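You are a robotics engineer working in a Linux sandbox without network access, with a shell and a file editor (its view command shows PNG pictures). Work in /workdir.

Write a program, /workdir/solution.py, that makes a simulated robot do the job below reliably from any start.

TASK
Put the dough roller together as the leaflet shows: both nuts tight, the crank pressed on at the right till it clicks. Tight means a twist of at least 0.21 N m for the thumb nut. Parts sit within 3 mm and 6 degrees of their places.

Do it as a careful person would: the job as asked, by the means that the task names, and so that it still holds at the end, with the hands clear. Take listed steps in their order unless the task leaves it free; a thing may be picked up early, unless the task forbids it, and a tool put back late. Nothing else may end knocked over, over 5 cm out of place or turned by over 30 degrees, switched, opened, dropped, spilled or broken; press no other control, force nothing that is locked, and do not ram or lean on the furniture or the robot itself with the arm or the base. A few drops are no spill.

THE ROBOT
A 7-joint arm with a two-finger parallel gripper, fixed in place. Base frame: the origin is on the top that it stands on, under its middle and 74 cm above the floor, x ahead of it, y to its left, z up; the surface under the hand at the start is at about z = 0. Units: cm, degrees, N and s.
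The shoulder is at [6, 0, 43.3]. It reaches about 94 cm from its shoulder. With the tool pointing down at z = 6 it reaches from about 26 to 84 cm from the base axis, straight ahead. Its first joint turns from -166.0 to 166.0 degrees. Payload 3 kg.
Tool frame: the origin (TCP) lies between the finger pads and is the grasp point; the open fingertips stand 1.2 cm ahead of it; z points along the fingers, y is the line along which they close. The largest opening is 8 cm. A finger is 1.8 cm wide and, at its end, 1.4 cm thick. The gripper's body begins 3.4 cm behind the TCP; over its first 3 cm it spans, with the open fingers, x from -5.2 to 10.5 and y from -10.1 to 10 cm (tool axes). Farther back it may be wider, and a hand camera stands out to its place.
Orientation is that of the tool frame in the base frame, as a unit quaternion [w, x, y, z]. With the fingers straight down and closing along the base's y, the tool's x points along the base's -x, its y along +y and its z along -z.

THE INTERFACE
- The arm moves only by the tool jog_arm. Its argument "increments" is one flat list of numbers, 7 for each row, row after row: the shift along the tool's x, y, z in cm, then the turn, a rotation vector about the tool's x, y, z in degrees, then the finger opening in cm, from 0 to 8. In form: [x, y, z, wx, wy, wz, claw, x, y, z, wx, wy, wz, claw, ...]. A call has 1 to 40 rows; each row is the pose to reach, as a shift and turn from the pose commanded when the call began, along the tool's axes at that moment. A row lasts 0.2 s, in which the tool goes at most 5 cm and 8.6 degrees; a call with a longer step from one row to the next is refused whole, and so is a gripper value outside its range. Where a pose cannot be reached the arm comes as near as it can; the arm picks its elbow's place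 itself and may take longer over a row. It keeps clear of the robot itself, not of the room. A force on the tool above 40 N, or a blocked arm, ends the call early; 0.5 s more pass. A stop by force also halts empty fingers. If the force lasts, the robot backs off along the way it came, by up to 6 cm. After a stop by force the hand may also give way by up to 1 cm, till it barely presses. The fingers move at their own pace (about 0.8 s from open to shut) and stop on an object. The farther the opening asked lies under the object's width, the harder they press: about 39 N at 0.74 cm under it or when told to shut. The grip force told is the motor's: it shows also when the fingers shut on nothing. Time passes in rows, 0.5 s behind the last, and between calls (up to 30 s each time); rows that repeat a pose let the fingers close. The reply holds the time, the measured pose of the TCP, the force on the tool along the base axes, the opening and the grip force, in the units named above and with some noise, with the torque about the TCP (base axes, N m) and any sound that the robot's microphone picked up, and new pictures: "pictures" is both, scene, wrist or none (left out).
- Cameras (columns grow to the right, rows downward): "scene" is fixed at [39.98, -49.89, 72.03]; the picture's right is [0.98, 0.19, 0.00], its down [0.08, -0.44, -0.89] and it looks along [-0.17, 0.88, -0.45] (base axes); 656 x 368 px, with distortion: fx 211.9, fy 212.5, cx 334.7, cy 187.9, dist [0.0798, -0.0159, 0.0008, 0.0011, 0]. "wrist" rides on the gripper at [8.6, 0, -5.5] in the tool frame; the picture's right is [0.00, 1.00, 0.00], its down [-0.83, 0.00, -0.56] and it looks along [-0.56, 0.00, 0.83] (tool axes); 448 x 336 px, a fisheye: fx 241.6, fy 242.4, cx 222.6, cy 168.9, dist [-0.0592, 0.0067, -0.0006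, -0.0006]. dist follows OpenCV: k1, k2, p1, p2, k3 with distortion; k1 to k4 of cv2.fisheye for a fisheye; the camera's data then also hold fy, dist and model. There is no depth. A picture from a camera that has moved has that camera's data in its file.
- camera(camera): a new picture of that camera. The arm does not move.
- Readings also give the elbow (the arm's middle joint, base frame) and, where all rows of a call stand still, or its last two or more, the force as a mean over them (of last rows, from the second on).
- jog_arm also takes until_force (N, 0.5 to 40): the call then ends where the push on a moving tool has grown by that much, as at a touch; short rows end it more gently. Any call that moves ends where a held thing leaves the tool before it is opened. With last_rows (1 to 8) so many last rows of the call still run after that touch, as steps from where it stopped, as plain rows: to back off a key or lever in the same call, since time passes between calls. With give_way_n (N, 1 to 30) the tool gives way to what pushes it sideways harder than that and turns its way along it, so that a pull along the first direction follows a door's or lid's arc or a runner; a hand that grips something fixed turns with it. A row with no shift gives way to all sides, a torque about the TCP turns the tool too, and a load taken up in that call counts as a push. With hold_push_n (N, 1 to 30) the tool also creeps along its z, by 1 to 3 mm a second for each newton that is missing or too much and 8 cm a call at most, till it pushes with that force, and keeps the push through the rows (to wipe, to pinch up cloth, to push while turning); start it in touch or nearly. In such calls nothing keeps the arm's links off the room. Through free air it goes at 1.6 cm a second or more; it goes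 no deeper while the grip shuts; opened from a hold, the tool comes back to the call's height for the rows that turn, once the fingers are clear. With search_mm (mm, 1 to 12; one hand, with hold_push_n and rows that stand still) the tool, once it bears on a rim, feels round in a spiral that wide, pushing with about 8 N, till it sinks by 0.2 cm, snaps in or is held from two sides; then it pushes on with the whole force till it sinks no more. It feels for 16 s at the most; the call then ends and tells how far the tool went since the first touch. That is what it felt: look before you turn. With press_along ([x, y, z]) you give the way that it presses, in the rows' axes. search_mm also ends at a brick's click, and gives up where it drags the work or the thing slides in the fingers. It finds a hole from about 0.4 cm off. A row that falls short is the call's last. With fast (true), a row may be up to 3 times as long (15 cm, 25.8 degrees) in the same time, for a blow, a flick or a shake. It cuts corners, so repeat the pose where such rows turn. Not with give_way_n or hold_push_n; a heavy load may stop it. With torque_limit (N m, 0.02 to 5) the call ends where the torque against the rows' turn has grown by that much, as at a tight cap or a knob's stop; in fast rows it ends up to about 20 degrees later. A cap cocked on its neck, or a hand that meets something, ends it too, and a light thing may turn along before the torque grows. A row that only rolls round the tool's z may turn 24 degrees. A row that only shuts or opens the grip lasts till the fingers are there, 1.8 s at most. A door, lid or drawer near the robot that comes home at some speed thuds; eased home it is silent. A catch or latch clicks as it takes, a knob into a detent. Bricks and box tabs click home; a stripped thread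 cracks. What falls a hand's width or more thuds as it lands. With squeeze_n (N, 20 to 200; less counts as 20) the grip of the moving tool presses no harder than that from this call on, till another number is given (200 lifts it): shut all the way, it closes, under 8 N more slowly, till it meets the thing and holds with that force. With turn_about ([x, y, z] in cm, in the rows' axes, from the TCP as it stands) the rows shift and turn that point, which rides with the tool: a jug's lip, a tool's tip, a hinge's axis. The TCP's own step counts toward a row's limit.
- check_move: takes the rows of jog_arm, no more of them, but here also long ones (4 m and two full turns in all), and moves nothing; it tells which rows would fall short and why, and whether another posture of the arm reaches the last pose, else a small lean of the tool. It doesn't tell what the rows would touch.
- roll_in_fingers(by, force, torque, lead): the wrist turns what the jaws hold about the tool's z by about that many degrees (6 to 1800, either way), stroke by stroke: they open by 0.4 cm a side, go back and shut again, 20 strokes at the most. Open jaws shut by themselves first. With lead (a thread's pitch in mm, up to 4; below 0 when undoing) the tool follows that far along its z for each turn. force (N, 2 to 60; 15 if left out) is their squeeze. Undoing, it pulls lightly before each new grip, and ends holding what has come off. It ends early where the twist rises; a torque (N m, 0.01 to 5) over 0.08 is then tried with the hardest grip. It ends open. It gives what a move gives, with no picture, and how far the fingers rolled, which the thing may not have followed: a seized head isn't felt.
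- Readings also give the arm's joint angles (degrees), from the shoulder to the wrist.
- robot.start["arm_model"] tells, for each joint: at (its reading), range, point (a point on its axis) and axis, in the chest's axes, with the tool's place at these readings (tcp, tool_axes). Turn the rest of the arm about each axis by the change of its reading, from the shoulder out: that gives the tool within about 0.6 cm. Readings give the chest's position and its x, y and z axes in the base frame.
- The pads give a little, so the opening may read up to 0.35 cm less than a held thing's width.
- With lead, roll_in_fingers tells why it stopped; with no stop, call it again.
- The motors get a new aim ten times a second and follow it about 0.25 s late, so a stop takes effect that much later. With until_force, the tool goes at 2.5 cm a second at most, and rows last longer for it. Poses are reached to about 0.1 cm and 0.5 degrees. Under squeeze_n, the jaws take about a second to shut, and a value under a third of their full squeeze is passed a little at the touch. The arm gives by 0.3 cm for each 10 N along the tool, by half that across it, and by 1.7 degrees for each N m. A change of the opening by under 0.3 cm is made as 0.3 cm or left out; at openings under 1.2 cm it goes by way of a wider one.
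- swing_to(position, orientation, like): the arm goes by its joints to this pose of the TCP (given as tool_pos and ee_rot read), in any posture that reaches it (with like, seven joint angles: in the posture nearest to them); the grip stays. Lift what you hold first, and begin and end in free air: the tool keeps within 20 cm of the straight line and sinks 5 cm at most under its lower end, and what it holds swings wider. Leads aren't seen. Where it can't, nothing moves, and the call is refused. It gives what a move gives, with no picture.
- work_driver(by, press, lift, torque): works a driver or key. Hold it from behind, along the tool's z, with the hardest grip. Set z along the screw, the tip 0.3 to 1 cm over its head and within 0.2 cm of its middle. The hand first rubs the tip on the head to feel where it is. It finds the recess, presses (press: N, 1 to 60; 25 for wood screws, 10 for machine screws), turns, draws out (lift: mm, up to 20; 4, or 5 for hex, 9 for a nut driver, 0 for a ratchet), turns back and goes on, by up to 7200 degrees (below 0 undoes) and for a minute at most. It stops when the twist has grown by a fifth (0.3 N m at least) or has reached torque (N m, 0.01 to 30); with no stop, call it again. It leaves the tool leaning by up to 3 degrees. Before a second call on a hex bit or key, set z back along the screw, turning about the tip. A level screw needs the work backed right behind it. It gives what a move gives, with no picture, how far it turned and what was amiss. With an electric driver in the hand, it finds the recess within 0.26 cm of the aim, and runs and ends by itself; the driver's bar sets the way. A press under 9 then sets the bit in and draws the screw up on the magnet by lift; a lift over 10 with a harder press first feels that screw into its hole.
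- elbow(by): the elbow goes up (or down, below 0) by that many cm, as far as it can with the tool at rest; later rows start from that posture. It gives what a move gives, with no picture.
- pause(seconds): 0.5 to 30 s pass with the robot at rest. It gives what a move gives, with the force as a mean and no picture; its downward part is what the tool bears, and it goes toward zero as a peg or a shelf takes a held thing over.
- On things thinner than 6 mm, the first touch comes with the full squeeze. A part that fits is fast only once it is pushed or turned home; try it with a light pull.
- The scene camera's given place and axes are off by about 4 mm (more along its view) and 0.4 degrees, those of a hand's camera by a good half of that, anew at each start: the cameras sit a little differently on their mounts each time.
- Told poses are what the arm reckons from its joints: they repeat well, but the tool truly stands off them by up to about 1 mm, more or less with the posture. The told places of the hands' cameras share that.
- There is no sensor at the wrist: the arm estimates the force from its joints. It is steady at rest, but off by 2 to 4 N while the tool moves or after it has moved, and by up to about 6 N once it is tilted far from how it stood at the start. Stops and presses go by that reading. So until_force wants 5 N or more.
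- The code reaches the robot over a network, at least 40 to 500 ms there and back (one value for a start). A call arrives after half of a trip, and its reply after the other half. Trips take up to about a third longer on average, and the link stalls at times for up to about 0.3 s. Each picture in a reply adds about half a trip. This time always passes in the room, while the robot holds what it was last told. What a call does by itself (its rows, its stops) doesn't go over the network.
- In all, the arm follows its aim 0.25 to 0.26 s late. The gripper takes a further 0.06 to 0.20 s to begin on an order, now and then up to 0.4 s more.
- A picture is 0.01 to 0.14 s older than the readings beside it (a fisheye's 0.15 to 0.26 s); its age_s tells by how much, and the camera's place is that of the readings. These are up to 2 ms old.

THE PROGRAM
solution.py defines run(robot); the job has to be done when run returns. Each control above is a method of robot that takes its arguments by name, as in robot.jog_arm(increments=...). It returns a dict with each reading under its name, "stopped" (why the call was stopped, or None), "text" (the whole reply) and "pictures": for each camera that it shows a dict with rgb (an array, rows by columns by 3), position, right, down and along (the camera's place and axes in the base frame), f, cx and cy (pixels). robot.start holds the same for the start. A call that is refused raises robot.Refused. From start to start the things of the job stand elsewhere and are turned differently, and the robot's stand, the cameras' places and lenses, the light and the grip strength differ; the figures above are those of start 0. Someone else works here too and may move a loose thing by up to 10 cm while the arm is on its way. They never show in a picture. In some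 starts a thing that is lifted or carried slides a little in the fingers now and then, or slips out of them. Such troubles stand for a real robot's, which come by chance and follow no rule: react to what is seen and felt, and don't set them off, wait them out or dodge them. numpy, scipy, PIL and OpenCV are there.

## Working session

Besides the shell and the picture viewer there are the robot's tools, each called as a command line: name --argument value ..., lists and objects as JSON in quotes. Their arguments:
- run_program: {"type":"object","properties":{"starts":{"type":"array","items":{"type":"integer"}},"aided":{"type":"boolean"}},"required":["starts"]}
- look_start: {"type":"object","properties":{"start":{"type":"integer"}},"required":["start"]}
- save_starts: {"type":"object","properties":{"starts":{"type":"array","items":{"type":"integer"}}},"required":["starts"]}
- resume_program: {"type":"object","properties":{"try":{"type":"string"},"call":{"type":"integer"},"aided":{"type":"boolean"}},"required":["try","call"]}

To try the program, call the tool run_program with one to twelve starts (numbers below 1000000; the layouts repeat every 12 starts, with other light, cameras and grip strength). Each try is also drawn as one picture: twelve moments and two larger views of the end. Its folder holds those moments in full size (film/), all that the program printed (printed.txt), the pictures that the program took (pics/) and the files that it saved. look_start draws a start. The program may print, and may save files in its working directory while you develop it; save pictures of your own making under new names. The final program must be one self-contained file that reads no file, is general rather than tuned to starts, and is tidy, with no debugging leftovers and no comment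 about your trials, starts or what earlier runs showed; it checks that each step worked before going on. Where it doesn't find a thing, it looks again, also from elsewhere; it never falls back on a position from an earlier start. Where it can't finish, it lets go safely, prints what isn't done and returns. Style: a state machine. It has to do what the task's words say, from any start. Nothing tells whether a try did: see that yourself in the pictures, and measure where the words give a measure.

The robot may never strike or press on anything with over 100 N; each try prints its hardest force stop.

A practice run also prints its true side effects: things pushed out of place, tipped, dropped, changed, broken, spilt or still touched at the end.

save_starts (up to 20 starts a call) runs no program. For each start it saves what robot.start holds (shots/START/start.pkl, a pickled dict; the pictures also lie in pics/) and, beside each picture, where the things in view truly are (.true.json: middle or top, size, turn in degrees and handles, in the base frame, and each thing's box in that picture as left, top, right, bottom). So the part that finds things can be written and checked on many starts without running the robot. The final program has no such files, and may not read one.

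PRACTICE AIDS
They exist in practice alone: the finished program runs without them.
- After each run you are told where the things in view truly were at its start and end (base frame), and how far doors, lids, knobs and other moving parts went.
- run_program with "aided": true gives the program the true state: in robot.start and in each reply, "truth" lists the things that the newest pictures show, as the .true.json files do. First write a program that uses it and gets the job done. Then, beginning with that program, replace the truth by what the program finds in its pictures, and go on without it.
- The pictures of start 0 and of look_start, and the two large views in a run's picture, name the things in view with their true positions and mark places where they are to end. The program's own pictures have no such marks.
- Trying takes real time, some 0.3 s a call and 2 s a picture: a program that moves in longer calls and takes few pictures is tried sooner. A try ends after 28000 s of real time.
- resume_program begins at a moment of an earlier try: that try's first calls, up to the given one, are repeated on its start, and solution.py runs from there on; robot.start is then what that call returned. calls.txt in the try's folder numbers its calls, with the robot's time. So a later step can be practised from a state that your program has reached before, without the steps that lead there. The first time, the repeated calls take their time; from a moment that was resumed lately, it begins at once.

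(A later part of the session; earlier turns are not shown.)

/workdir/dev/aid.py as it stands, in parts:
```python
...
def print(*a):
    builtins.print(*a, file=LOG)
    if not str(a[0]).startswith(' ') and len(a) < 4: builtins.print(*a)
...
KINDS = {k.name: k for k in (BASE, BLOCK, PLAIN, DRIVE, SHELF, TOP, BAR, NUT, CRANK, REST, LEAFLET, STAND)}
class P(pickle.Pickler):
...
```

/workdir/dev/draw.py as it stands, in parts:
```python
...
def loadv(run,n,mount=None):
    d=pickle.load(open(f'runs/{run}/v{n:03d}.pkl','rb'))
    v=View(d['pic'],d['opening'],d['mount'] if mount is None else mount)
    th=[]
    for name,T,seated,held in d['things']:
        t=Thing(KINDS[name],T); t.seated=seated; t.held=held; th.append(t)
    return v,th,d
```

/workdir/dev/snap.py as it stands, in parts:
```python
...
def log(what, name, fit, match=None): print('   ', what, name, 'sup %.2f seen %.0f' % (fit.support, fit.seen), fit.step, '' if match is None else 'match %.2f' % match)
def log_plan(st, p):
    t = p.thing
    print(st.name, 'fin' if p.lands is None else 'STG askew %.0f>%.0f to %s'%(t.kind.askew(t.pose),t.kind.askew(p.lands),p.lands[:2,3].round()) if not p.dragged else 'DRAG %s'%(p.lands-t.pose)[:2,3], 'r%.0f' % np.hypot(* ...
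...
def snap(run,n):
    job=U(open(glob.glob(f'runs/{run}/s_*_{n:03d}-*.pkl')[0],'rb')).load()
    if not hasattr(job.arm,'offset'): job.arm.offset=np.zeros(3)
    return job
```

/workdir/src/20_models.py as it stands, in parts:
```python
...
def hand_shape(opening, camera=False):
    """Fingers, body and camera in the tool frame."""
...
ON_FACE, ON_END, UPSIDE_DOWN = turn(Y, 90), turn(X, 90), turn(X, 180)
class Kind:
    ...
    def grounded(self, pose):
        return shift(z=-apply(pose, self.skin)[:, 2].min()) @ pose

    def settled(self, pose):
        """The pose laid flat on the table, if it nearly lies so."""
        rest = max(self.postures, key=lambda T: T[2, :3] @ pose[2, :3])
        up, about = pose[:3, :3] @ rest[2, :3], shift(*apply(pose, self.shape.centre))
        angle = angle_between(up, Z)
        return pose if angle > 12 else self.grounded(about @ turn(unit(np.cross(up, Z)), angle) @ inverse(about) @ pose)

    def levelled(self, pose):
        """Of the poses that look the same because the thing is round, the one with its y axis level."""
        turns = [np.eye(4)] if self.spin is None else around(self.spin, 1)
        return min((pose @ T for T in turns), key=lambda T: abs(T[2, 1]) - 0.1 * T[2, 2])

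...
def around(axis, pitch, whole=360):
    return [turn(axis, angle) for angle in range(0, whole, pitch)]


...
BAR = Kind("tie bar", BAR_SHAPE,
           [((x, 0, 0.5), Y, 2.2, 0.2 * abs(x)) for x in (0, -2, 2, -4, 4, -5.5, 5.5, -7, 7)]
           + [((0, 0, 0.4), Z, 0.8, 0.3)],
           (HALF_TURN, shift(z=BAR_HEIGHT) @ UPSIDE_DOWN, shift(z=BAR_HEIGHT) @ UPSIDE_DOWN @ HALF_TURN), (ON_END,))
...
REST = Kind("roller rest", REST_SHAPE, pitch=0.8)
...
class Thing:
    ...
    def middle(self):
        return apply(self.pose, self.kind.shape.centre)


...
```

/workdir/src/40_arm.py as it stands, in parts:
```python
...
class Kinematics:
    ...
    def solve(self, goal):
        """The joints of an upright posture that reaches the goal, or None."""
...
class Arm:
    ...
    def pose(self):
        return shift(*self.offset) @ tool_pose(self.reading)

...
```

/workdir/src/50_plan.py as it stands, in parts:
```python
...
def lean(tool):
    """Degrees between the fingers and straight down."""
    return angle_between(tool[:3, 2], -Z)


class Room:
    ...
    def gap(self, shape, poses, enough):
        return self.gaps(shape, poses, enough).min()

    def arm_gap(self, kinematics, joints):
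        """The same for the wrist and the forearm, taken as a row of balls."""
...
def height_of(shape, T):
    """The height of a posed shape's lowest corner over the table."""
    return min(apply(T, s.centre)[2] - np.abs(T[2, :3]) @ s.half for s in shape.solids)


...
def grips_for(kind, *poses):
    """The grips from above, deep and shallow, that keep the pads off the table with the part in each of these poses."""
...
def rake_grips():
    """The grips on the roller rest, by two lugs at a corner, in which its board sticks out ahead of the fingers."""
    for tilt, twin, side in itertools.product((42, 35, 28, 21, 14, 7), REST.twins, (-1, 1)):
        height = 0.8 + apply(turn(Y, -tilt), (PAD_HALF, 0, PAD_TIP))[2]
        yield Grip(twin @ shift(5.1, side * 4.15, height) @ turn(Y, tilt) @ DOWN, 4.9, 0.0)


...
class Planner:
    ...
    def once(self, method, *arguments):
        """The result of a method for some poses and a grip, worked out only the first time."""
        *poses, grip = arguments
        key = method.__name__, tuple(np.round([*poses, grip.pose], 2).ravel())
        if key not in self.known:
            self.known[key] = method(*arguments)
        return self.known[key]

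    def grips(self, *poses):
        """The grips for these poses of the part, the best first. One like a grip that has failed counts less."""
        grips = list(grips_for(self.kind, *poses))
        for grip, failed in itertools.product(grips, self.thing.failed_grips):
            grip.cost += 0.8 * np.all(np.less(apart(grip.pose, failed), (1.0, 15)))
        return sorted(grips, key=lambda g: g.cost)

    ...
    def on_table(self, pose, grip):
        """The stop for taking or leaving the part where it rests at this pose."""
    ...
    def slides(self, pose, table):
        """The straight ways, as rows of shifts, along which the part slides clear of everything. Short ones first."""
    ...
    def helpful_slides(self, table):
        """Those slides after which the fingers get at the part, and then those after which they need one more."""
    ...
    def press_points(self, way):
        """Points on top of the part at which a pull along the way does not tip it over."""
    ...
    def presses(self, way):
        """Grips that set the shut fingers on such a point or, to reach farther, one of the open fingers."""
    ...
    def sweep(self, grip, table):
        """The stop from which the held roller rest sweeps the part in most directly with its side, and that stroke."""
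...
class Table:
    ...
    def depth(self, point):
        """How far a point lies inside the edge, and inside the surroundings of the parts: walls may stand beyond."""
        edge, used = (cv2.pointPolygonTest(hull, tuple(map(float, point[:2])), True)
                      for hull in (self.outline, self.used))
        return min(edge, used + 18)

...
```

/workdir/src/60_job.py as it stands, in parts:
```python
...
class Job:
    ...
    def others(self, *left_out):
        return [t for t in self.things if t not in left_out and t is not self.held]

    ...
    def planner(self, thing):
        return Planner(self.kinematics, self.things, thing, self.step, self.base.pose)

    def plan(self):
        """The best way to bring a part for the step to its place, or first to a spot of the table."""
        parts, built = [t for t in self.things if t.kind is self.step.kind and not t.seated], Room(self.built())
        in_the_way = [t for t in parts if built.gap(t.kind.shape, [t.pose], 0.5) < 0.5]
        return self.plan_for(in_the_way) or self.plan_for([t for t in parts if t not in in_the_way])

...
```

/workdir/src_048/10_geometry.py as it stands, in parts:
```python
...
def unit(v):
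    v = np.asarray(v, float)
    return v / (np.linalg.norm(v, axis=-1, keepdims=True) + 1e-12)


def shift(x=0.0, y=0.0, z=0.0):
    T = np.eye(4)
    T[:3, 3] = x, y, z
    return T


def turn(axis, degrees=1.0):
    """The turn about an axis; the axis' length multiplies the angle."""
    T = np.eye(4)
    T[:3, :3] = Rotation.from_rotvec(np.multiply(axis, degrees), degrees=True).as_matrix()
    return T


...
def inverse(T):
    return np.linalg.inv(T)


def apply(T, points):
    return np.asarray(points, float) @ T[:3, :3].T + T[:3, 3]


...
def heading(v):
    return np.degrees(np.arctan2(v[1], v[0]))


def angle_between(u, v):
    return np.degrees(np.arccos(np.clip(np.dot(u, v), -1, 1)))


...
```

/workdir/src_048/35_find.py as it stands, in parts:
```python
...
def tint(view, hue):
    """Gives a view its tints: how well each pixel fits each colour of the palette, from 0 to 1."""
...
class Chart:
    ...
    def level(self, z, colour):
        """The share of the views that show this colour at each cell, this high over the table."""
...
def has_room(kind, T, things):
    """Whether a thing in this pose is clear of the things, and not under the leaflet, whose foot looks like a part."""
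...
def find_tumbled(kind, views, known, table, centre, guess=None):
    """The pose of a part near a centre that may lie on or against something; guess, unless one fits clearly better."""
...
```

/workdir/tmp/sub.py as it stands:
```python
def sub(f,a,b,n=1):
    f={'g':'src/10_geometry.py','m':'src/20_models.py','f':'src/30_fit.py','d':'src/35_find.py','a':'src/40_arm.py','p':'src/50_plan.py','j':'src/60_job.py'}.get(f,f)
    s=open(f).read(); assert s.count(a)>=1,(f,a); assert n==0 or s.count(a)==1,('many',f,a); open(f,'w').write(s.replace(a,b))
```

```bash
cd /workdir && cat > tmp/b1.py <<'E'
exec(open('dev/snap.py').read())
job=snap('052_start105',103); job.step=next(s for s in job.steps if not s.done)
bar=[t for t in job.things if t.kind is BAR][0]
print(bar.pose, [ (t.kind.name,t.middle.round(1),round(heading(t.pose[:,0]))) for t in job.things if not t.seated])
pl=job.planner(bar)
print('depth',job.table.depth(bar.middle),[job.table.depth(apply(bar.pose,(x,0,0))) for x in (-9,9)], 'gap', pl.room.gap(BAR.shape,[bar.pose],20))
gs=pl.grips(bar.pose); print(len(gs))
for g in gs:
    tool=bar.pose@g.pose; hand=hand_shape(g.width+1.0,True)
    j=job.kinematics.solve(tool)
    if j is not None: print(g.pose[:3,3],'lean %.0f'%lean(tool),'cam',np.sign(tool[2,0].round(2)),'h %.2f'%height_of(hand,tool),'gap %.2f'%pl.room.gap(hand,[tool],3),'armgap %.1f'%pl.room.arm_gap(job.kinematics,j), bool(pl.on_table(bar.pose,g)))
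t=time.time(); sl=list(pl.slides(bar.pose,job.table)); print([s[-1,:2].round().tolist() for s in sl]); hs=list(pl.helpful_slides(job.table)); print([s[-1,:2].round().tolist() for s in hs],time.time()-t)
for s in hs[:24]:
    way=unit(s[-1]); pts=list(pl.press_points(way)); n=sum(bool(pl.once(pl.onto,bar.pose,g)) for g in pl.presses(way))
    print(s[-1,:2].round(), np.round(pts,1).tolist(), n)
print('rake',[bool(pl.sweep(g,job.table)) for g in rake_grips()])
rest=[t for t in job.things if t.kind is REST]
print(rest and [bool(job.planner(rest[0]).on_table(rest[0].pose,g)) for g in rake_grips()])
E
python tmp/b1.py; grep -n "LEAFLET" src/20_models.py; grep -n -A8 "^LEAFLET_SHAPE" src/20_models.py
```

```text
[[-0.97  0.23 -0.11 40.1 ]
 [-0.25 -0.87  0.43 78.6 ]
 [ 0.    0.44  0.9   0.48]
 [ 0.    0.    0.    1.  ]] [('stand', array([ 4.8,  4.1, 21.1]), 0), ('base', array([29.1, 40.7,  7.1]), 72), ('leaflet', array([ 7.4, 60.8, 12.9]), 46), ('thumb nut', array([47.9, 36. ,  0.8]), 7), ('thumb nut', array([59.4, 64. ,  0.8]), -17), ('crank', array([63.4, 49.9,  1.1]), 24), ('roller rest', array([ 5.2, 30.3,  0.8]), 54), ('tie bar', array([40.1, 78.8,  0.8]), -165)]
depth 9.439899797031492 [7.54700368267072, 5.581895273742971] gap 4.496515590892359
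0
[[3.0, 0.0], [3.0, 1.0], [2.0, 3.0], [0.0, 3.0], [-1.0, 3.0], [-3.0, 1.0], [-3.0, 0.0], [-3.0, -2.0], [-2.0, -3.0], [-0.0, -3.0], [2.0, -3.0], [3.0, -2.0], [6.0, 0.0], [5.0, 3.0], [3.0, 5.0], [-6.0, 0.0], [-5.0, -3.0], [-0.0, -6.0], [3.0, -5.0], [5.0, -3.0], [9.0, 0.0], [8.0, 4.0], [-8.0, -5.0], [5.0, -8.0], [8.0, -5.0], [13.0, 0.0], [7.0, -11.0], [11.0, -7.0]]
[] 0.2699573040008545
rake [True, False, True, False, True, False, True, False, True, False, True, False, False, False, False, False, False, False, False, False, False, False, False, False]
[False, False, False, False, False, False, False, False, False, False, False, False, True, False, False, False, True, False, False, False, True, False, False, False]
164:LEAFLET = Kind("leaflet", leaflet_shape(), twins=(), pitch=1.0)
166:BASE.rests, LEAFLET.rests = [np.eye(4)], [turn(X, 54)]
167:LEAFLET.skin = Solid(WHITE, 22.5, (0.6, 32.0), (-0.3, 0.8)).skin(1.0)[0]  # it is only roughly located
178:KIT = {BASE: 1, LEAFLET: 1, BLOCK: 4, NUT: 2, TOP: 2, SHELF: 2, PLAIN: 1, DRIVE: 1, BAR: 1, CRANK: 1, REST: 1}
```

```bash
cd /workdir && grep -n -A75 "^def find_tumbled" src/35_find.py; sed -n 90,142p src/20_models.py
```

```text
207:def find_tumbled(kind, views, known, table, centre, guess=None):
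208-    """The pose of a part near a centre that may lie on or against something; guess, unless one fits clearly better."""
209-    shape, bodies, room = kind.shape, [t.body for t in known], Room(known)
210-
211-    def fitted(T, play):
212-        fit = refine([(shape, T)], views, bodies, shift(*apply(T, shape.centre)), [play] * 3 + [20 * play] * 3,
213-                     widths=(3.0, 2.0, 1.2, 0.8) if play > 0.1 else (1.2, 0.8))
214-        T = fit.move @ T
215-        match, height = outline_match(shape, T, views, bodies), apply(T, kind.skin)[:, 2].min()
216-        lies = -0.4 < height and min(room.gap(shape, [T], 1), height) < 0.4 and has_room(kind, T, known)
217-        note("tumbled", "match %.2f sup %.2f merit %.2f ev %.1f" % (match, fit.support, fit.merit, fit.evidence), lies, apply(T, shape.centre), T[2, :3])
218-        return (match + fit.support + fit.merit) * (lies and match > 0.2), T
219-
220-    poses = tumbles(shape, Chart(views, bodies, centre, 18, 0.4), bodies, table, 6)
221-    rank, pose = max((fitted(T, 0.4) for T in poses), key=lambda entry: entry[0])
222-    if rank < (1.15 if guess is None else max(1.06 * fitted(guess, 0.0)[0], 1.0)):
223-        if guess is None:
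224-            return None
225-        pose = guess
226-    pose = kind.levelled(right_side_up(kind, pose, views, bodies, 0))
227-    return kind.settled(pose) if room.gap(shape, [pose], 0.5) >= 0.5 else pose
ON_FACE, ON_END, UPSIDE_DOWN = turn(Y, 90), turn(X, 90), turn(X, 180)


class Kind:
    """A kind of thing.

    pinches are the places to take it, as (point, closing axis, width, cost). twins are the turns that leave
    it fit for its place, rests the ways it can lie on the table, the usual one first. postures are the rests
    with all that look the same. spin is the axis about which it is round, and flips are the turns after which
    only small marks tell the difference."""

    def __init__(self, name, shape, pinches=(), twins=(HALF_TURN,), rests=(), pitch=0.4, spin=None):
        self.name, self.shape, self.pinches, self.spin = name, shape, pinches, spin
        self.twins, self.telltale, self.doubt = [np.eye(4), *twins], None, 0.3
        self.skin = shape.skin(pitch)[0]
        self.rests = [self.grounded(T) for T in (np.eye(4), *rests)]
        self.balance, self.flips = self.skin.mean(0), []
        mirrors = [T for T in self.twins if np.allclose(apply(T, shape.centre), shape.centre, atol=0.05)]
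        postures = {tuple(np.round((rest @ T)[2, :3], 2) + 0): rest @ T for rest in self.rests for T in mirrors}
        self.postures = [shift(*apply(T, shape.centre) * (-1, -1, 0)) @ T for T in postures.values()]

    def grounded(self, pose):
        return shift(z=-apply(pose, self.skin)[:, 2].min()) @ pose

    def settled(self, pose):
        """The pose laid flat on the table, if it nearly lies so."""
        rest = max(self.postures, key=lambda T: T[2, :3] @ pose[2, :3])
        up, about = pose[:3, :3] @ rest[2, :3], shift(*apply(pose, self.shape.centre))
        angle = angle_between(up, Z)
        return pose if angle > 12 else self.grounded(about @ turn(unit(np.cross(up, Z)), angle) @ inverse(about) @ pose)

    def levelled(self, pose):
        """Of the poses that look the same because the thing is round, the one with its y axis level."""
        turns = [np.eye(4)] if self.spin is None else around(self.spin, 1)
        return min((pose @ T for T in turns), key=lambda T: abs(T[2, 1]) - 0.1 * T[2, 2])

    def askew(self, pose):
        """By how many degrees the thing lies tipped over in this pose."""
        return min(angle_between(pose[2, :3], twin[2, :3]) for twin in self.twins)


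def around(axis, pitch, whole=360):
    return [turn(axis, angle) for angle in range(0, whole, pitch)]


BASE = Kind("base", BASE_SHAPE)
BLOCK = Kind("bearing block", BLOCK_SHAPE,
             [((0, 0, 2.7), Y, 5.8, 0.0), ((0, 0, 1.85), Y, 5.8, 0.4), ((0, 0, 1.5), X, 1.8, 0.8)]
             + [((0, y, 2.7), X, 1.8, 0.5) for y in (-1.9, 1.9)] + [((0, y, 1.85), Z, 3.7, 0.5) for y in (-1.9, 1.9)],
             rests=(ON_FACE, ON_END, UPSIDE_DOWN))
TOP = Kind("top block", TOP_SHAPE,
           [((0, 0, 0.8), Y, 5.8, 0.0), ((0, 0, 0.8), X, 1.8, 0.3), ((0, 0, 0.8), Z, 1.6, 0.3)]
           + [((0, y, 0.8), X, 1.8, 0.6) for y in (-1.9, 1.9)],
```

```bash
cd /workdir; ls tmp/*.py dev/; grep -l tumbled runs/04[1-9]*/log.txt runs/05*/log.txt | wc -l; sed -n 165,206p src/35_find.py
```

```text
tmp/b1.py
tmp/c.py
tmp/cal.py
tmp/col.py
tmp/d.py
tmp/d2.py
tmp/e.py
tmp/e1.py
tmp/e10.py
tmp/e2.py
tmp/e3.py
tmp/e4.py
tmp/e5.py
tmp/e6.py
tmp/e7.py
tmp/e8.py
tmp/e9.py
tmp/f.py
tmp/fl.py
tmp/h.py
tmp/h1.py
tmp/h2.py
tmp/h3.py
tmp/hd.py
tmp/held.py
tmp/ins.py
tmp/l.py
tmp/la.py
tmp/lay.py
tmp/leaf.py
tmp/lf.py
tmp/m.py
tmp/mc.py
tmp/mc2.py
tmp/ms.py
tmp/ov.py
tmp/p1.py
tmp/p2.py
tmp/p3.py
tmp/plan.py
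tmp/q.py
tmp/q2.py
tmp/r.py
tmp/r2.py
tmp/r3.py
tmp/r4.py
tmp/rest1.py
tmp/rk.py
tmp/rk2.py
tmp/rk3.py
tmp/rk4.py
tmp/rt.py
tmp/s.py
tmp/show.py
tmp/stat.py
tmp/sub.py
tmp/sw.py
tmp/t.py
tmp/tb.py
tmp/top.py
tmp/unused.py
tmp/v.py
tmp/x.py

dev/:
aid.py
aid2.py
ba.py
cam.py
draw.py
drop.py
e1.py
e2.py
lib0.py
old.py
shapes0.py
snap.py
stop.py
x1.py
x2.py
x3.py
x4.py
x5.py
32
    volume *= ramp(np.apply_along_axis(table.depth, 2, chart.cells), -5, -1)[..., None] * (heights > -0.3)
    voxels = grid(chart.cells[:, 0, 0], chart.cells[0, :, 1], heights)
    room = voxels[:, 2].copy()
    for other, T in bodies:
        near = np.linalg.norm(voxels - apply(T, other.centre), axis=1) < other.radius + 3
        room[near] = np.minimum(room[near], other.distance(apply(inverse(T), voxels[near])))
    room = room.reshape(volume.shape[1:])
    probes = np.float32(np.vstack([points - 0.15 * normals, points + 0.7 * normals]) - shape.centre)

    def score(turns, middles):
        cells = (np.float32(turns.as_matrix() / chart.pitch) @ probes.T
                 + np.float32((middles - origin) / chart.pitch + 0.5)[..., None]).astype(np.int32)
        inner, outer = (tuple(np.clip(half[:, i], 0, room.shape[i] - 1) for i in range(3))
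                        for half in np.split(cells, 2, axis=2))
        filled = np.where(room[outer] > 0.2, volume[(index, *outer)], 0.2)
        return ((volume[(index, *inner)] - 0.7 * filled).mean(1)
                - 0.15 * np.maximum(np.abs(room[inner].min(1) - 0.1) - 0.2, 0) - 0.015 * np.abs(middles[:, 2]))

    rng = np.random.default_rng(0)
    likely = (ndimage.gaussian_filter(volume.max(0), 1.5) ** 3.0 * (room > 0) * (room < 0.7 * shape.radius)).ravel()
    likely = likely.astype(float) + 1e-9
    cells = np.unravel_index(rng.choice(len(likely), 6000, p=likely / likely.sum()), volume.shape[1:])
    turns, middles = Rotation.random(6000, rng), origin + chart.pitch * np.transpose(cells)
    scores = score(turns, middles)
    for spread in np.geomspace(1.0, 0.08, 45):
        keep = np.argsort(-scores)[:int(150 + 900 * spread)]
        turns, middles, scores = turns[keep], middles[keep], scores[keep]
        for _ in range(2):
            trial = (Rotation.from_rotvec(rng.normal(0, spread / shape.radius, middles.shape)) * turns,
                     middles + rng.normal(0, 0.6 * spread, middles.shape))
            new = score(*trial)
            better = new > scores
            if better.any():
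                turns[better], middles[better], scores[better] = trial[0][better], trial[1][better], new[better]
    poses = []
    for k in np.argsort(-scores):
        T = frame(*turns[k].as_matrix().T, middles[k]) @ shift(*-shape.centre)
        if len(poses) < count and all(shape.distance(apply(inverse(P) @ T, points)).max() > 0.8 for P in poses):
            poses.append(T)
    return poses
```

```bash
cd /workdir && cat tmp/tb.py; grep -n -A14 "^def loadv" dev/draw.py; sed -n 158,180p src/20_models.py; grep -h "STG askew" runs/0[345]*/log.txt | awk '{for(i=1;i<=NF;i++) if($i=="askew") print $1,$2,$(i+1)}' | sort | uniq -c | sort -k2 | head -60
```

```text
exec(open('dev/snap.py').read())
# tb.py run kind x y looks...
run,kind=sys.argv[1],KINDS[sys.argv[2]]; c=np.array([float(sys.argv[3]),float(sys.argv[4]),0]); ks=list(range(int(sys.argv[5]),int(sys.argv[6])+1))
L=[loadv(run,k) for k in ks]; vs=[tint(v,d['hue']) for v,_,d in L]; th=L[-1][1]
th=[t for t in th if not (t.kind is kind and np.linalg.norm((t.middle-c)[:2])<float(sys.argv[7]))]
t0=time.time(); r=0;T=find_tumbled(kind,vs,th,snap(run,4).table,c); print(r,time.time()-t0)
if T is not None:
    b=[(kind.shape,T)]+[t.body for t in th]
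    cv2.imwrite('tmp/a.png',tile([draw(v,b,focus=0,pad=25,size=(330,300)) for v in vs if len(Edges(v,kind.shape,T,b[1:],2).pixels)][-8:],4))
4:def loadview(f,mount=None,opening=8.):
5-    p=pickle.load(open(f,'rb')); return View(p,q2T(p['tool_pos'],p['ee_rot']),opening,mount)
6-def planar(x,y,yaw,z=0): return shift(x,y,z)@turn(Z,yaw)
7-def draw(view,bodies,sc=3,focus=None,pad=12,size=None):
8-    im=view.rgb[...,::-1]
9-    im=(255*np.clip(im/np.percentile(im,99),0,1)**.75).astype(np.uint8)
10-    es=[Edges(view,s,T,bodies[:i]+bodies[i+1:],2) for i,(s,T) in enumerate(bodies)]
11-    x0=y0=0
12-    if focus is not None and len(es[focus].pixels):
13-        px=es[focus].pixels; x0,y0=np.maximum(px.min(0)-pad,0).astype(int); x1,y1=(px.max(0)+pad).astype(int); im=im[y0:y1,x0:x1]
14-    if size: sc=min(size[0]/im.shape[1],size[1]/im.shape[0])
15-    im=cv2.resize(im,None,fx=sc,fy=sc,interpolation=cv2.INTER_CUBIC)
16-    for e in es:
17-        for p,c in zip(e.pixels,e.contrast):
18-            cv2.circle(im,(int(((p[0]-x0+.5)*sc-.5)*16),int(((p[1]-y0+.5)*sc-.5)*16)),14,(0,255,0) if c else (255,0,255),-1,cv2.LINE_AA,4)
--
47:def loadv(run,n,mount=None):
48-    d=pickle.load(open(f'runs/{run}/v{n:03d}.pkl','rb'))
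49-    v=View(d['pic'],d['opening'],d['mount'] if mount is None else mount)
50-    th=[]
51-    for name,T,seated,held in d['things']:
52-        t=Thing(KINDS[name],T); t.seated=seated; t.held=held; th.append(t)
53-    return v,th,d
PLAIN = Kind("plain roller", PLAIN_SHAPE, ROLLER_PINCHES, [HALF_TURN, *ROLLS, *(HALF_TURN @ ROLLS)], spin=X)
DRIVE = Kind("drive roller", DRIVE_SHAPE, ROLLER_PINCHES, ROLLS, spin=X)
CRANK = Kind("crank", CRANK_SHAPE,
             [((1.8, 0, 0), Y, 2.16, 0.0), ((2.0, 0, 0), Y, 2.16, 0.3), ((2.8, 5.5, 0), Y, 2.14, 3.0)],
             around(X, 15)[1:], (UPSIDE_DOWN, turn(Y, -90)), pitch=0.3)
REST = Kind("roller rest", REST_SHAPE, pitch=0.8)
LEAFLET = Kind("leaflet", leaflet_shape(), twins=(), pitch=1.0)
STAND = Kind("stand", STAND_SHAPE, pitch=0.8)
BASE.rests, LEAFLET.rests = [np.eye(4)], [turn(X, 54)]
LEAFLET.skin = Solid(WHITE, 22.5, (0.6, 32.0), (-0.3, 0.8)).skin(1.0)[0]  # it is only roughly located
BASE.skin = np.vstack([BASE.skin, grid((-POST_X, POST_X), (-POST_Y,), (SHORT_POST_TOP + 0.25,))])  # the rounded tips
BASE.telltale = Shape([rod(STEEL, 2, 0.39, (10.4, 12.85), (x, POST_Y), rims=(1,)) for x in (-POST_X, POST_X)])
DRIVE.telltale = Shape([rod(STEEL, 0, 0.59, (9.5, SHAFT_END - 0.18), rims=(1,))])
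BASE.doubt, REST.doubt = 0.45, 0.2
BLOCK.flips, NUT.flips = [shift(z=BLOCK_HEIGHT) @ UPSIDE_DOWN], [shift(z=NUT_HEIGHT) @ UPSIDE_DOWN]
TOP.flips, DRIVE.flips = [shift(z=TOP_HEIGHT / 2) @ ON_FACE @ shift(z=-TOP_HEIGHT / 2)], [HALF_TURN]
ROLLER_ON_REST = shift(z=2.33)
PLAIN.rests.insert(0, ROLLER_ON_REST)
DRIVE.rests.insert(0, ROLLER_ON_REST)

KIT = {BASE: 1, LEAFLET: 1, BLOCK: 4, NUT: 2, TOP: 2, SHELF: 2, PLAIN: 1, DRIVE: 1, BAR: 1, CRANK: 1, REST: 1}


     22 crank STG 0>0
      1 left lower 180>90
      1 left lower 90>0
      1 left lower 90>90
      4 left thumb 0>0
      1 left thumb 180>90
      1 left thumb 90>0
      3 left top 90>0
      1 left top 90>90
      3 left upper 180>90
      5 left upper 90>0
      9 left upper 90>90
     27 plain roller 0>0
      1 right upper 90>0
      1 right upper 90>90
      1 right upper 98>90
      1 tie bar 0>0
```

```bash
cd /workdir && python - <<'E'
exec(open('tmp/sub.py').read())
sub('m', '''    def settled(self, pose):
        """The pose laid flat on the table, if it nearly lies so."""
        rest = max(self.postures, key=lambda T: T[2, :3] @ pose[2, :3])
        up, about = pose[:3, :3] @ rest[2, :3], shift(*apply(pose, self.shape.centre))
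        angle = angle_between(up, Z)
        return pose if angle > 12 else self.grounded(about @ turn(unit(np.cross(up, Z)), angle) @ inverse(about) @ pose)
''', '''    def settled(self, pose):
        """The pose laid flat on the table if it nearly lies so, or else None."""
        rest = max(self.postures, key=lambda T: T[2, :3] @ pose[2, :3])
        up, about = pose[:3, :3] @ rest[2, :3], shift(*apply(pose, self.shape.centre))
        angle = angle_between(up, Z)
        return None if angle > 12 else self.grounded(about @ turn(unit(np.cross(up, Z)), angle) @ inverse(about) @ pose)
''')
E
grep -n "settled(" src/*.py
```

```text
src/20_models.py:114:    def settled(self, pose):
src/35_find.py:227:    return kind.settled(pose) if room.gap(shape, [pose], 0.5) >= 0.5 else pose
```

```bash
cd /workdir && python - <<'E'
exec(open('tmp/sub.py').read())
sub('m', '''    def settled(self, pose):
        """The pose laid flat on the table if it nearly lies so, or else None."""
        rest = max(self.postures, key=lambda T: T[2, :3] @ pose[2, :3])
        up, about = pose[:3, :3] @ rest[2, :3], shift(*apply(pose, self.shape.centre))
        angle = angle_between(up, Z)
        return None if angle > 12 else self.grounded(about @ turn(unit(np.cross(up, Z)), angle) @ inverse(about) @ pose)
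''', '''    def cant(self, pose):
        """The turn, as its axis and degrees, that lays the thing from this pose into its nearest rest."""
        rest = max(self.postures, key=lambda T: T[2, :3] @ pose[2, :3])
        up = pose[:3, :3] @ rest[2, :3]
        return unit(np.cross(up, Z)), angle_between(up, Z)

    def settled(self, pose):
        """The pose laid flat on the table, if it nearly lies so."""
        (axis, angle), about = self.cant(pose), shift(*apply(pose, self.shape.centre))
        return pose if angle > NEARLY_FLAT else self.grounded(about @ turn(axis, angle) @ inverse(about) @ pose)
''')
sub('m', '''ON_FACE, ON_END, UPSIDE_DOWN = turn(Y, 90), turn(X, 90), turn(X, 180)
''', '''ON_FACE, ON_END, UPSIDE_DOWN = turn(Y, 90), turn(X, 90), turn(X, 180)
NEARLY_FLAT = 12.0
''')
sub('d', '''        lies = -0.4 < height and min(room.gap(shape, [T], 1), height) < 0.4 and has_room(kind, T, known)
''', '''        gap = room.gap(shape, [T], 1)
        lies = -0.4 < height and min(gap, height) < 0.4 and has_room(kind, T, known)
        unpropped = gap >= 0.5 and kind.cant(kind.levelled(T))[1] > NEARLY_FLAT
''')
sub('d', '''        return (match + fit.support + fit.merit) * (lies and match > 0.2), T
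''', '''        return (match + fit.support + fit.merit) * (lies and match > 0.2) * (0.85 if unpropped else 1.0), T
''')
E
sed -n 222,256p runs/052_start105/log.txt | grep look | tr '\n' ' '
cat > tmp/b2.py <<'E'
exec(open('dev/snap.py').read())
run='052_start105'
job=snap(run,98); job.step=next(s for s in job.steps if not s.done)
bar=[t for t in job.things if t.kind is BAR][0]
import re
ks=[int(m) for m in re.findall(r'look (\d+) t=(?:5[1-6]\d)',open(f'runs/{run}/log.txt').read())]; print(ks)
L=[loadv(run,k) for k in ks]; vs=[tint(v,d['hue']) for v,_,d in L]
guess=[t for t in L[-1][1] if t.kind is BAR][0].pose
bar.pose=find_tumbled(BAR,vs,job.others(bar),job.table,bar.middle,guess); print(bar.pose)
t=time.time(); p=job.plan(); print(time.time()-t); p and log_plan(job.step,p)
E
python tmp/b2.py
```

```text
    look 52 t=523     look 53 t=526     look 54 t=530     look 55 t=533     look 56 t=539     look 57 t=544     look 58 t=550     look 59 t=558     look 60 t=566 [52, 53, 54, 55, 56, 57, 58, 59, 60]
    tumbled match 0.93 sup 0.84 merit 0.69 ev 174.0 True [40.05 78.77  0.83] [-0.   -0.44  0.9 ]
    tumbled match 0.75 sup 0.72 merit 0.59 ev 77.8 True [41.8  79.22  0.84] [0.   0.44 0.9 ]
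    tumbled match 0.75 sup 0.74 merit 0.61 ev 95.4 True [38.32 78.31  0.85] [-0.    0.44 -0.9 ]
    tumbled match 0.81 sup 0.73 merit 0.75 ev 242.6 True [40.07 78.75  0.46] [ 0.   -0.03 -1.  ]
    tumbled match 0.75 sup 0.72 merit 0.58 ev 77.3 True [41.87 79.24  0.84] [ 0.   -0.44 -0.9 ]
    tumbled match 0.59 sup 0.55 merit 0.49 ev -5.0 False [40.14 78.15  1.86] [-0.01 -1.   -0.05]
    tumbled match 0.77 sup 0.65 merit 0.66 ev 142.5 True [40.19 78.82  0.4 ] [-0. -0.  1.]
[[-0.97 -0.25  0.   40.07]
 [-0.25  0.97 -0.   78.75]
 [ 0.   -0.   -1.    0.8 ]
 [ 0.    0.    0.    1.  ]]
1.4205222129821777
```

```bash
cd /workdir && sed -i "s|^print(bar.pose, |bar.pose=shift(40.07,78.75)@turn(Z,15)\nprint(bar.pose, |" tmp/b1.py && python tmp/b1.py
```

```text
[[ 0.97 -0.26  0.   40.07]
 [ 0.26  0.97  0.   78.75]
 [ 0.    0.    1.    0.  ]
 [ 0.    0.    0.    1.  ]] [('stand', array([ 4.8,  4.1, 21.1]), 0), ('base', array([29.1, 40.7,  7.1]), 72), ('leaflet', array([ 7.4, 60.8, 12.9]), 46), ('thumb nut', array([47.9, 36. ,  0.8]), 7), ('thumb nut', array([59.4, 64. ,  0.8]), -17), ('crank', array([63.4, 49.9,  1.1]), 24), ('roller rest', array([ 5.2, 30.3,  0.8]), 54), ('tie bar', array([40.1, 78.8,  0.4]), 15)]
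depth 9.467238348619759 [5.4979815364963045, 7.3877152241888115] gap 4.534315698584878
234
[-7.    0.    1.75] lean 40 cam 1.0 h 0.25 gap -3.32 armgap -4.0 False
[-7.    0.    1.75] lean 40 cam -1.0 h -1.51 gap -3.32 armgap -4.0 False
[-7.    0.    1.74] lean 43 cam 1.0 h 0.25 gap -3.28 armgap -4.7 False
[-7.    0.    1.74] lean 43 cam -1.0 h -2.11 gap -3.28 armgap -4.7 False
[-7.    0.    1.73] lean 47 cam 1.0 h 0.25 gap -3.19 armgap -5.5 False
[-7.    0.    1.73] lean 47 cam -1.0 h -2.90 gap -3.19 armgap -5.5 False
[[3.0, 0.0], [3.0, 1.0], [2.0, 3.0], [0.0, 3.0], [-1.0, 3.0], [-3.0, 1.0], [-3.0, 0.0], [-3.0, -2.0], [-2.0, -3.0], [-0.0, -3.0], [2.0, -3.0], [3.0, -2.0], [6.0, 0.0], [5.0, 3.0], [3.0, 5.0], [-6.0, 0.0], [-5.0, -3.0], [-0.0, -6.0], [3.0, -5.0], [5.0, -3.0], [9.0, 0.0], [8.0, 4.0], [-8.0, -5.0], [-0.0, -9.0], [5.0, -8.0], [8.0, -5.0], [13.0, 0.0], [7.0, -11.0], [11.0, -7.0]]
[[2.0, -3.0], [-0.0, -6.0], [3.0, -5.0], [5.0, -3.0], [-0.0, -9.0], [5.0, -8.0], [8.0, -5.0], [7.0, -11.0], [11.0, -7.0], [11.0, -7.0], [7.0, -11.0], [13.0, 0.0], [8.0, -5.0], [5.0, -8.0], [-0.0, -9.0], [8.0, 4.0], [9.0, 0.0], [5.0, -3.0], [3.0, -5.0], [-0.0, -6.0], [-5.0, -3.0], [-6.0, 0.0], [3.0, 5.0], [5.0, 3.0], [6.0, 0.0], [3.0, -2.0], [2.0, -3.0], [-0.0, -3.0], [-2.0, -3.0], [-3.0, -2.0], [-3.0, 0.0], [-3.0, 1.0], [-1.0, 3.0], [0.0, 3.0], [2.0, 3.0], [3.0, 1.0], [3.0, 0.0]] 6.7431440353393555
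[ 2. -3.] [[40.1, 78.8, 0.8], [39.4, 79.6, 0.8], [40.7, 77.9, 0.8], [40.9, 77.9, 0.8]] 17
[-0. -6.] [[40.1, 78.8, 0.8], [40.2, 79.8, 0.8], [40.0, 77.7, 0.8], [39.8, 77.6, 0.8]] 16
[ 3. -5.] [[40.1, 78.8, 0.8], [39.4, 79.6, 0.8], [40.7, 77.9, 0.8], [40.9, 77.9, 0.8]] 17
[ 5. -3.] [[40.1, 78.8, 0.8], [37.3, 79.1, 0.8], [42.6, 78.4, 0.8], [44.0, 78.7, 0.8]] 12
[-0. -9.] [[40.1, 78.8, 0.8], [40.2, 79.8, 0.8], [40.0, 77.7, 0.8], [39.8, 77.6, 0.8]] 16
[ 5. -8.] [[40.1, 78.8, 0.8], [39.4, 79.6, 0.8], [40.7, 77.9, 0.8], [40.9, 77.9, 0.8]] 17
[ 8. -5.] [[40.1, 78.8, 0.8], [37.3, 79.1, 0.8], [42.6, 78.4, 0.8], [44.0, 78.7, 0.8]] 12
[  7. -11.] [[40.1, 78.8, 0.8], [39.4, 79.6, 0.8], [40.7, 77.9, 0.8], [40.9, 77.9, 0.8]] 17
[11. -7.] [[40.1, 78.8, 0.8], [37.3, 79.1, 0.8], [42.6, 78.4, 0.8], [44.0, 78.7, 0.8]] 12
[11. -7.] [[40.1, 78.8, 0.8], [37.3, 79.1, 0.8], [42.6, 78.4, 0.8], [44.0, 78.7, 0.8]] 12
[  7. -11.] [[40.1, 78.8, 0.8], [39.4, 79.6, 0.8], [40.7, 77.9, 0.8], [40.9, 77.9, 0.8]] 17
[13.  0.] [[40.1, 78.8, 0.8], [35.4, 78.5, 0.8], [44.3, 78.9, 0.8], [47.4, 79.7, 0.8]] 6
[ 8. -5.] [[40.1, 78.8, 0.8], [37.3, 79.1, 0.8], [42.6, 78.4, 0.8], [44.0, 78.7, 0.8]] 12
[ 5. -8.] [[40.1, 78.8, 0.8], [39.4, 79.6, 0.8], [40.7, 77.9, 0.8], [40.9, 77.9, 0.8]] 17
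[-0. -9.] [[40.1, 78.8, 0.8], [40.2, 79.8, 0.8], [40.0, 77.7, 0.8], [39.8, 77.6, 0.8]] 16
[8. 4.] [[40.1, 78.8, 0.8], [35.9, 76.6, 0.8], [43.8, 80.7, 0.8], [46.9, 81.6, 0.8]] 7
[9. 0.] [[40.1, 78.8, 0.8], [35.4, 78.5, 0.8], [44.3, 78.9, 0.8], [47.4, 79.7, 0.8]] 6
[ 5. -3.] [[40.1, 78.8, 0.8], [37.3, 79.1, 0.8], [42.6, 78.4, 0.8], [44.0, 78.7, 0.8]] 12
[ 3. -5.] [[40.1, 78.8, 0.8], [39.4, 79.6, 0.8], [40.7, 77.9, 0.8], [40.9, 77.9, 0.8]] 17
[-0. -6.] [[40.1, 78.8, 0.8], [40.2, 79.8, 0.8], [40.0, 77.7, 0.8], [39.8, 77.6, 0.8]] 16
[-5. -3.] [[40.1, 78.8, 0.8], [44.2, 80.9, 0.8], [36.3, 76.8, 0.8], [33.3, 75.9, 0.8]] 8
[-6.  0.] [[40.1, 78.8, 0.8], [44.7, 79.0, 0.8], [35.8, 78.6, 0.8], [32.7, 77.8, 0.8]] 6
[3. 5.] [[40.1, 78.8, 0.8], [37.8, 77.1, 0.8], [42.1, 80.3, 0.8], [43.4, 80.7, 0.8]] 8
[5. 3.] [[40.1, 78.8, 0.8], [35.9, 76.6, 0.8], [43.8, 80.7, 0.8], [46.9, 81.6, 0.8]] 7
rake [True, False, True, False, True, False, True, False, True, False, True, False, False, False, False, False, False, False, False, False, False, False, False, False]
[False, False, False, False, False, False, False, False, False, False, False, False, True, False, False, False, True, False, False, False, True, False, False, False]
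```

```bash
cd /workdir && cat > tmp/b3.py <<'E'
exec(open('dev/snap.py').read())
for n in (98,103):
  for flip in (0,1):
    job=snap('052_start105',n); job.step=next(s for s in job.steps if not s.done)
    bar=[t for t in job.things if t.kind is BAR][0]
    bar.pose=shift(40.07,78.75)@turn(Z,15)@(BAR.twins[2] if flip else np.eye(4))
    t=time.time(); p=job.plan(); print(n,flip,time.time()-t); p and log_plan(job.step,p)
    pl=job.planner(bar); gs=pl.grips(bar.pose); print(len(gs), len(list(pl.slides(bar.pose,job.table))), len(list(pl.helpful_slides(job.table))))
    while p and p.lands is not None:
        bar.pose=p.lands; p=job.plan(); p and log_plan(job.step,p)
E
python tmp/b3.py
```

```text
98 0 6.122569799423218
tie bar DRAG [ 1.5 -2.6] r88 w 8.0 [ 2.4  -4.62  2.3 ] lean 34 cam+1 short 0.0 out [0. 0. 7.] cost 0.0 0.6 0.0
234 29 37
tie bar fin r87 w 2.2 [-5.5  0.   1.7] lean 22 cam+1 short 0.0 out [0. 0. 7.] cost 2.1 0.5 0.1
98 1 1.3060166835784912
0 29 0
103 0 5.933243274688721
tie bar DRAG [ 1.5 -2.6] r88 w 8.0 [ 2.4  -4.62  2.3 ] lean 34 cam+1 short 0.0 out [0. 0. 7.] cost 0.0 0.6 0.0
234 29 37
tie bar fin r87 w 2.2 [-5.5  0.   1.7] lean 22 cam+1 short 0.0 out [0. 0. 7.] cost 2.1 0.5 0.1
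103 1 1.3601558208465576
0 29 0
```

```bash
cd /workdir && python - <<'E'
exec(open('tmp/sub.py').read())
sub('m', '''        mirrors = [T for T in self.twins if np.allclose(apply(T, shape.centre), shape.centre, atol=0.05)]
        postures = {tuple(np.round((rest @ T)[2, :3], 2) + 0): rest @ T for rest in self.rests for T in mirrors}
''', '''        mirrors = self.mirrors()
        postures = {tuple(np.round((rest @ T)[2, :3], 2) + 0): rest @ T for rest in self.rests for T in mirrors}
''')
sub('m', '''    def grounded(self, pose):
''', '''    def mirrors(self):
        """Those twins that leave the thing where it is."""
        return [T for T in self.twins if np.allclose(apply(T, self.shape.centre), self.shape.centre, atol=0.05)]

    def grounded(self, pose):
''')
sub('m', '''        """Of the poses that look the same because the thing is round, the one with its y axis level."""
        turns = [np.eye(4)] if self.spin is None else around(self.spin, 1)
''', '''        """Of the poses that look the same, the one with its y axis level and its z axis up."""
        turns = self.mirrors() if self.spin is None else around(self.spin, 1)
''')
E
grep -n "levelled(" src/*.py; python tmp/b2.py | tail -7; sed -n '/^TOP = /,/^BAR = /p' src/20_models.py
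cat > tmp/b4.py <<'E'
exec(open('dev/snap.py').read())
for k in KINDS.values():
    if k.pinches: print(k.name,[(P[2,:3].round(1).tolist(),len(list(grips_for(k,k.levelled(P))))) for P in k.postures][:9])
E
python tmp/b4.py
```

```text
src/20_models.py:130:    def levelled(self, pose):
src/35_find.py:218:        unpropped = gap >= 0.5 and kind.cant(kind.levelled(T))[1] > NEARLY_FLAT
src/35_find.py:228:    pose = kind.levelled(right_side_up(kind, pose, views, bodies, 0))
    tumbled match 0.77 sup 0.65 merit 0.66 ev 142.5 True [40.19 78.82  0.4 ] [-0. -0.  1.]
[[-0.97  0.25 -0.   40.07]
 [-0.25 -0.97  0.   78.75]
 [ 0.    0.    1.    0.  ]
 [ 0.    0.    0.    1.  ]]
9.798990488052368
tie bar DRAG [ 3.  -5.2] r88 w 8.0 [-2.02  3.58  2.3 ] lean 34 cam+1 short 0.0 out [0. 0. 7.] cost 0.0 1.4 0.0
TOP = Kind("top block", TOP_SHAPE,
           [((0, 0, 0.8), Y, 5.8, 0.0), ((0, 0, 0.8), X, 1.8, 0.3), ((0, 0, 0.8), Z, 1.6, 0.3)]
           + [((0, y, 0.8), X, 1.8, 0.6) for y in (-1.9, 1.9)],
           (HALF_TURN, shift(z=TOP_HEIGHT) @ UPSIDE_DOWN), (ON_FACE, ON_END))
BAR = Kind("tie bar", BAR_SHAPE,
bearing block [([0.0, 0.0, 1.0], 300), ([-1.0, 0.0, 0.0], 160), ([1.0, 0.0, 0.0], 160), ([0.0, 1.0, 0.0], 284), ([0.0, -1.0, 0.0], 284), ([0.0, -0.0, -1.0], 276)]
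plain roller [([0.0, 0.0, 1.0], 404), ([0.0, -0.2, 1.0], 404), ([0.0, 0.2, 1.0], 404)]
drive roller [([0.0, 0.0, 1.0], 404), ([0.0, -0.2, 1.0], 404), ([0.0, 0.2, 1.0], 404)]
dough shelf [([0.0, 0.0, 1.0], 420), ([0.0, 1.0, 0.2], 204), ([0.0, -1.0, 0.2], 204), ([0.0, -0.0, -1.0], 240)]
top block [([0.0, 0.0, 1.0], 136), ([0.0, 0.0, -1.0], 136), ([-1.0, 0.0, -0.0], 80), ([1.0, 0.0, 0.0], 80), ([0.0, 1.0, 0.0], 232), ([0.0, -1.0, -0.0], 232)]
tie bar [([0.0, 0.0, 1.0], 234), ([0.0, -0.0, -1.0], 234), ([-0.0, 1.0, -0.0], 60), ([0.0, -1.0, -0.0], 60)]
thumb nut [([0.0, 0.0, 1.0], 360), ([-0.0, 0.0, -1.0], 156), ([-1.0, 0.0, 0.0], 80), ([-0.9, 0.5, 0.0], 80), ([-0.5, 0.9, 0.0], 80), ([-0.0, 1.0, 0.0], 80), ([0.5, 0.9, 0.0], 80), ([0.9, 0.5, 0.0], 80), ([1.0, 0.0, 0.0], 80)]
crank [([0.0, 0.0, 1.0], 180), ([0.0, 0.0, -1.0], 180), ([1.0, 0.0, 0.0], 180)]
```

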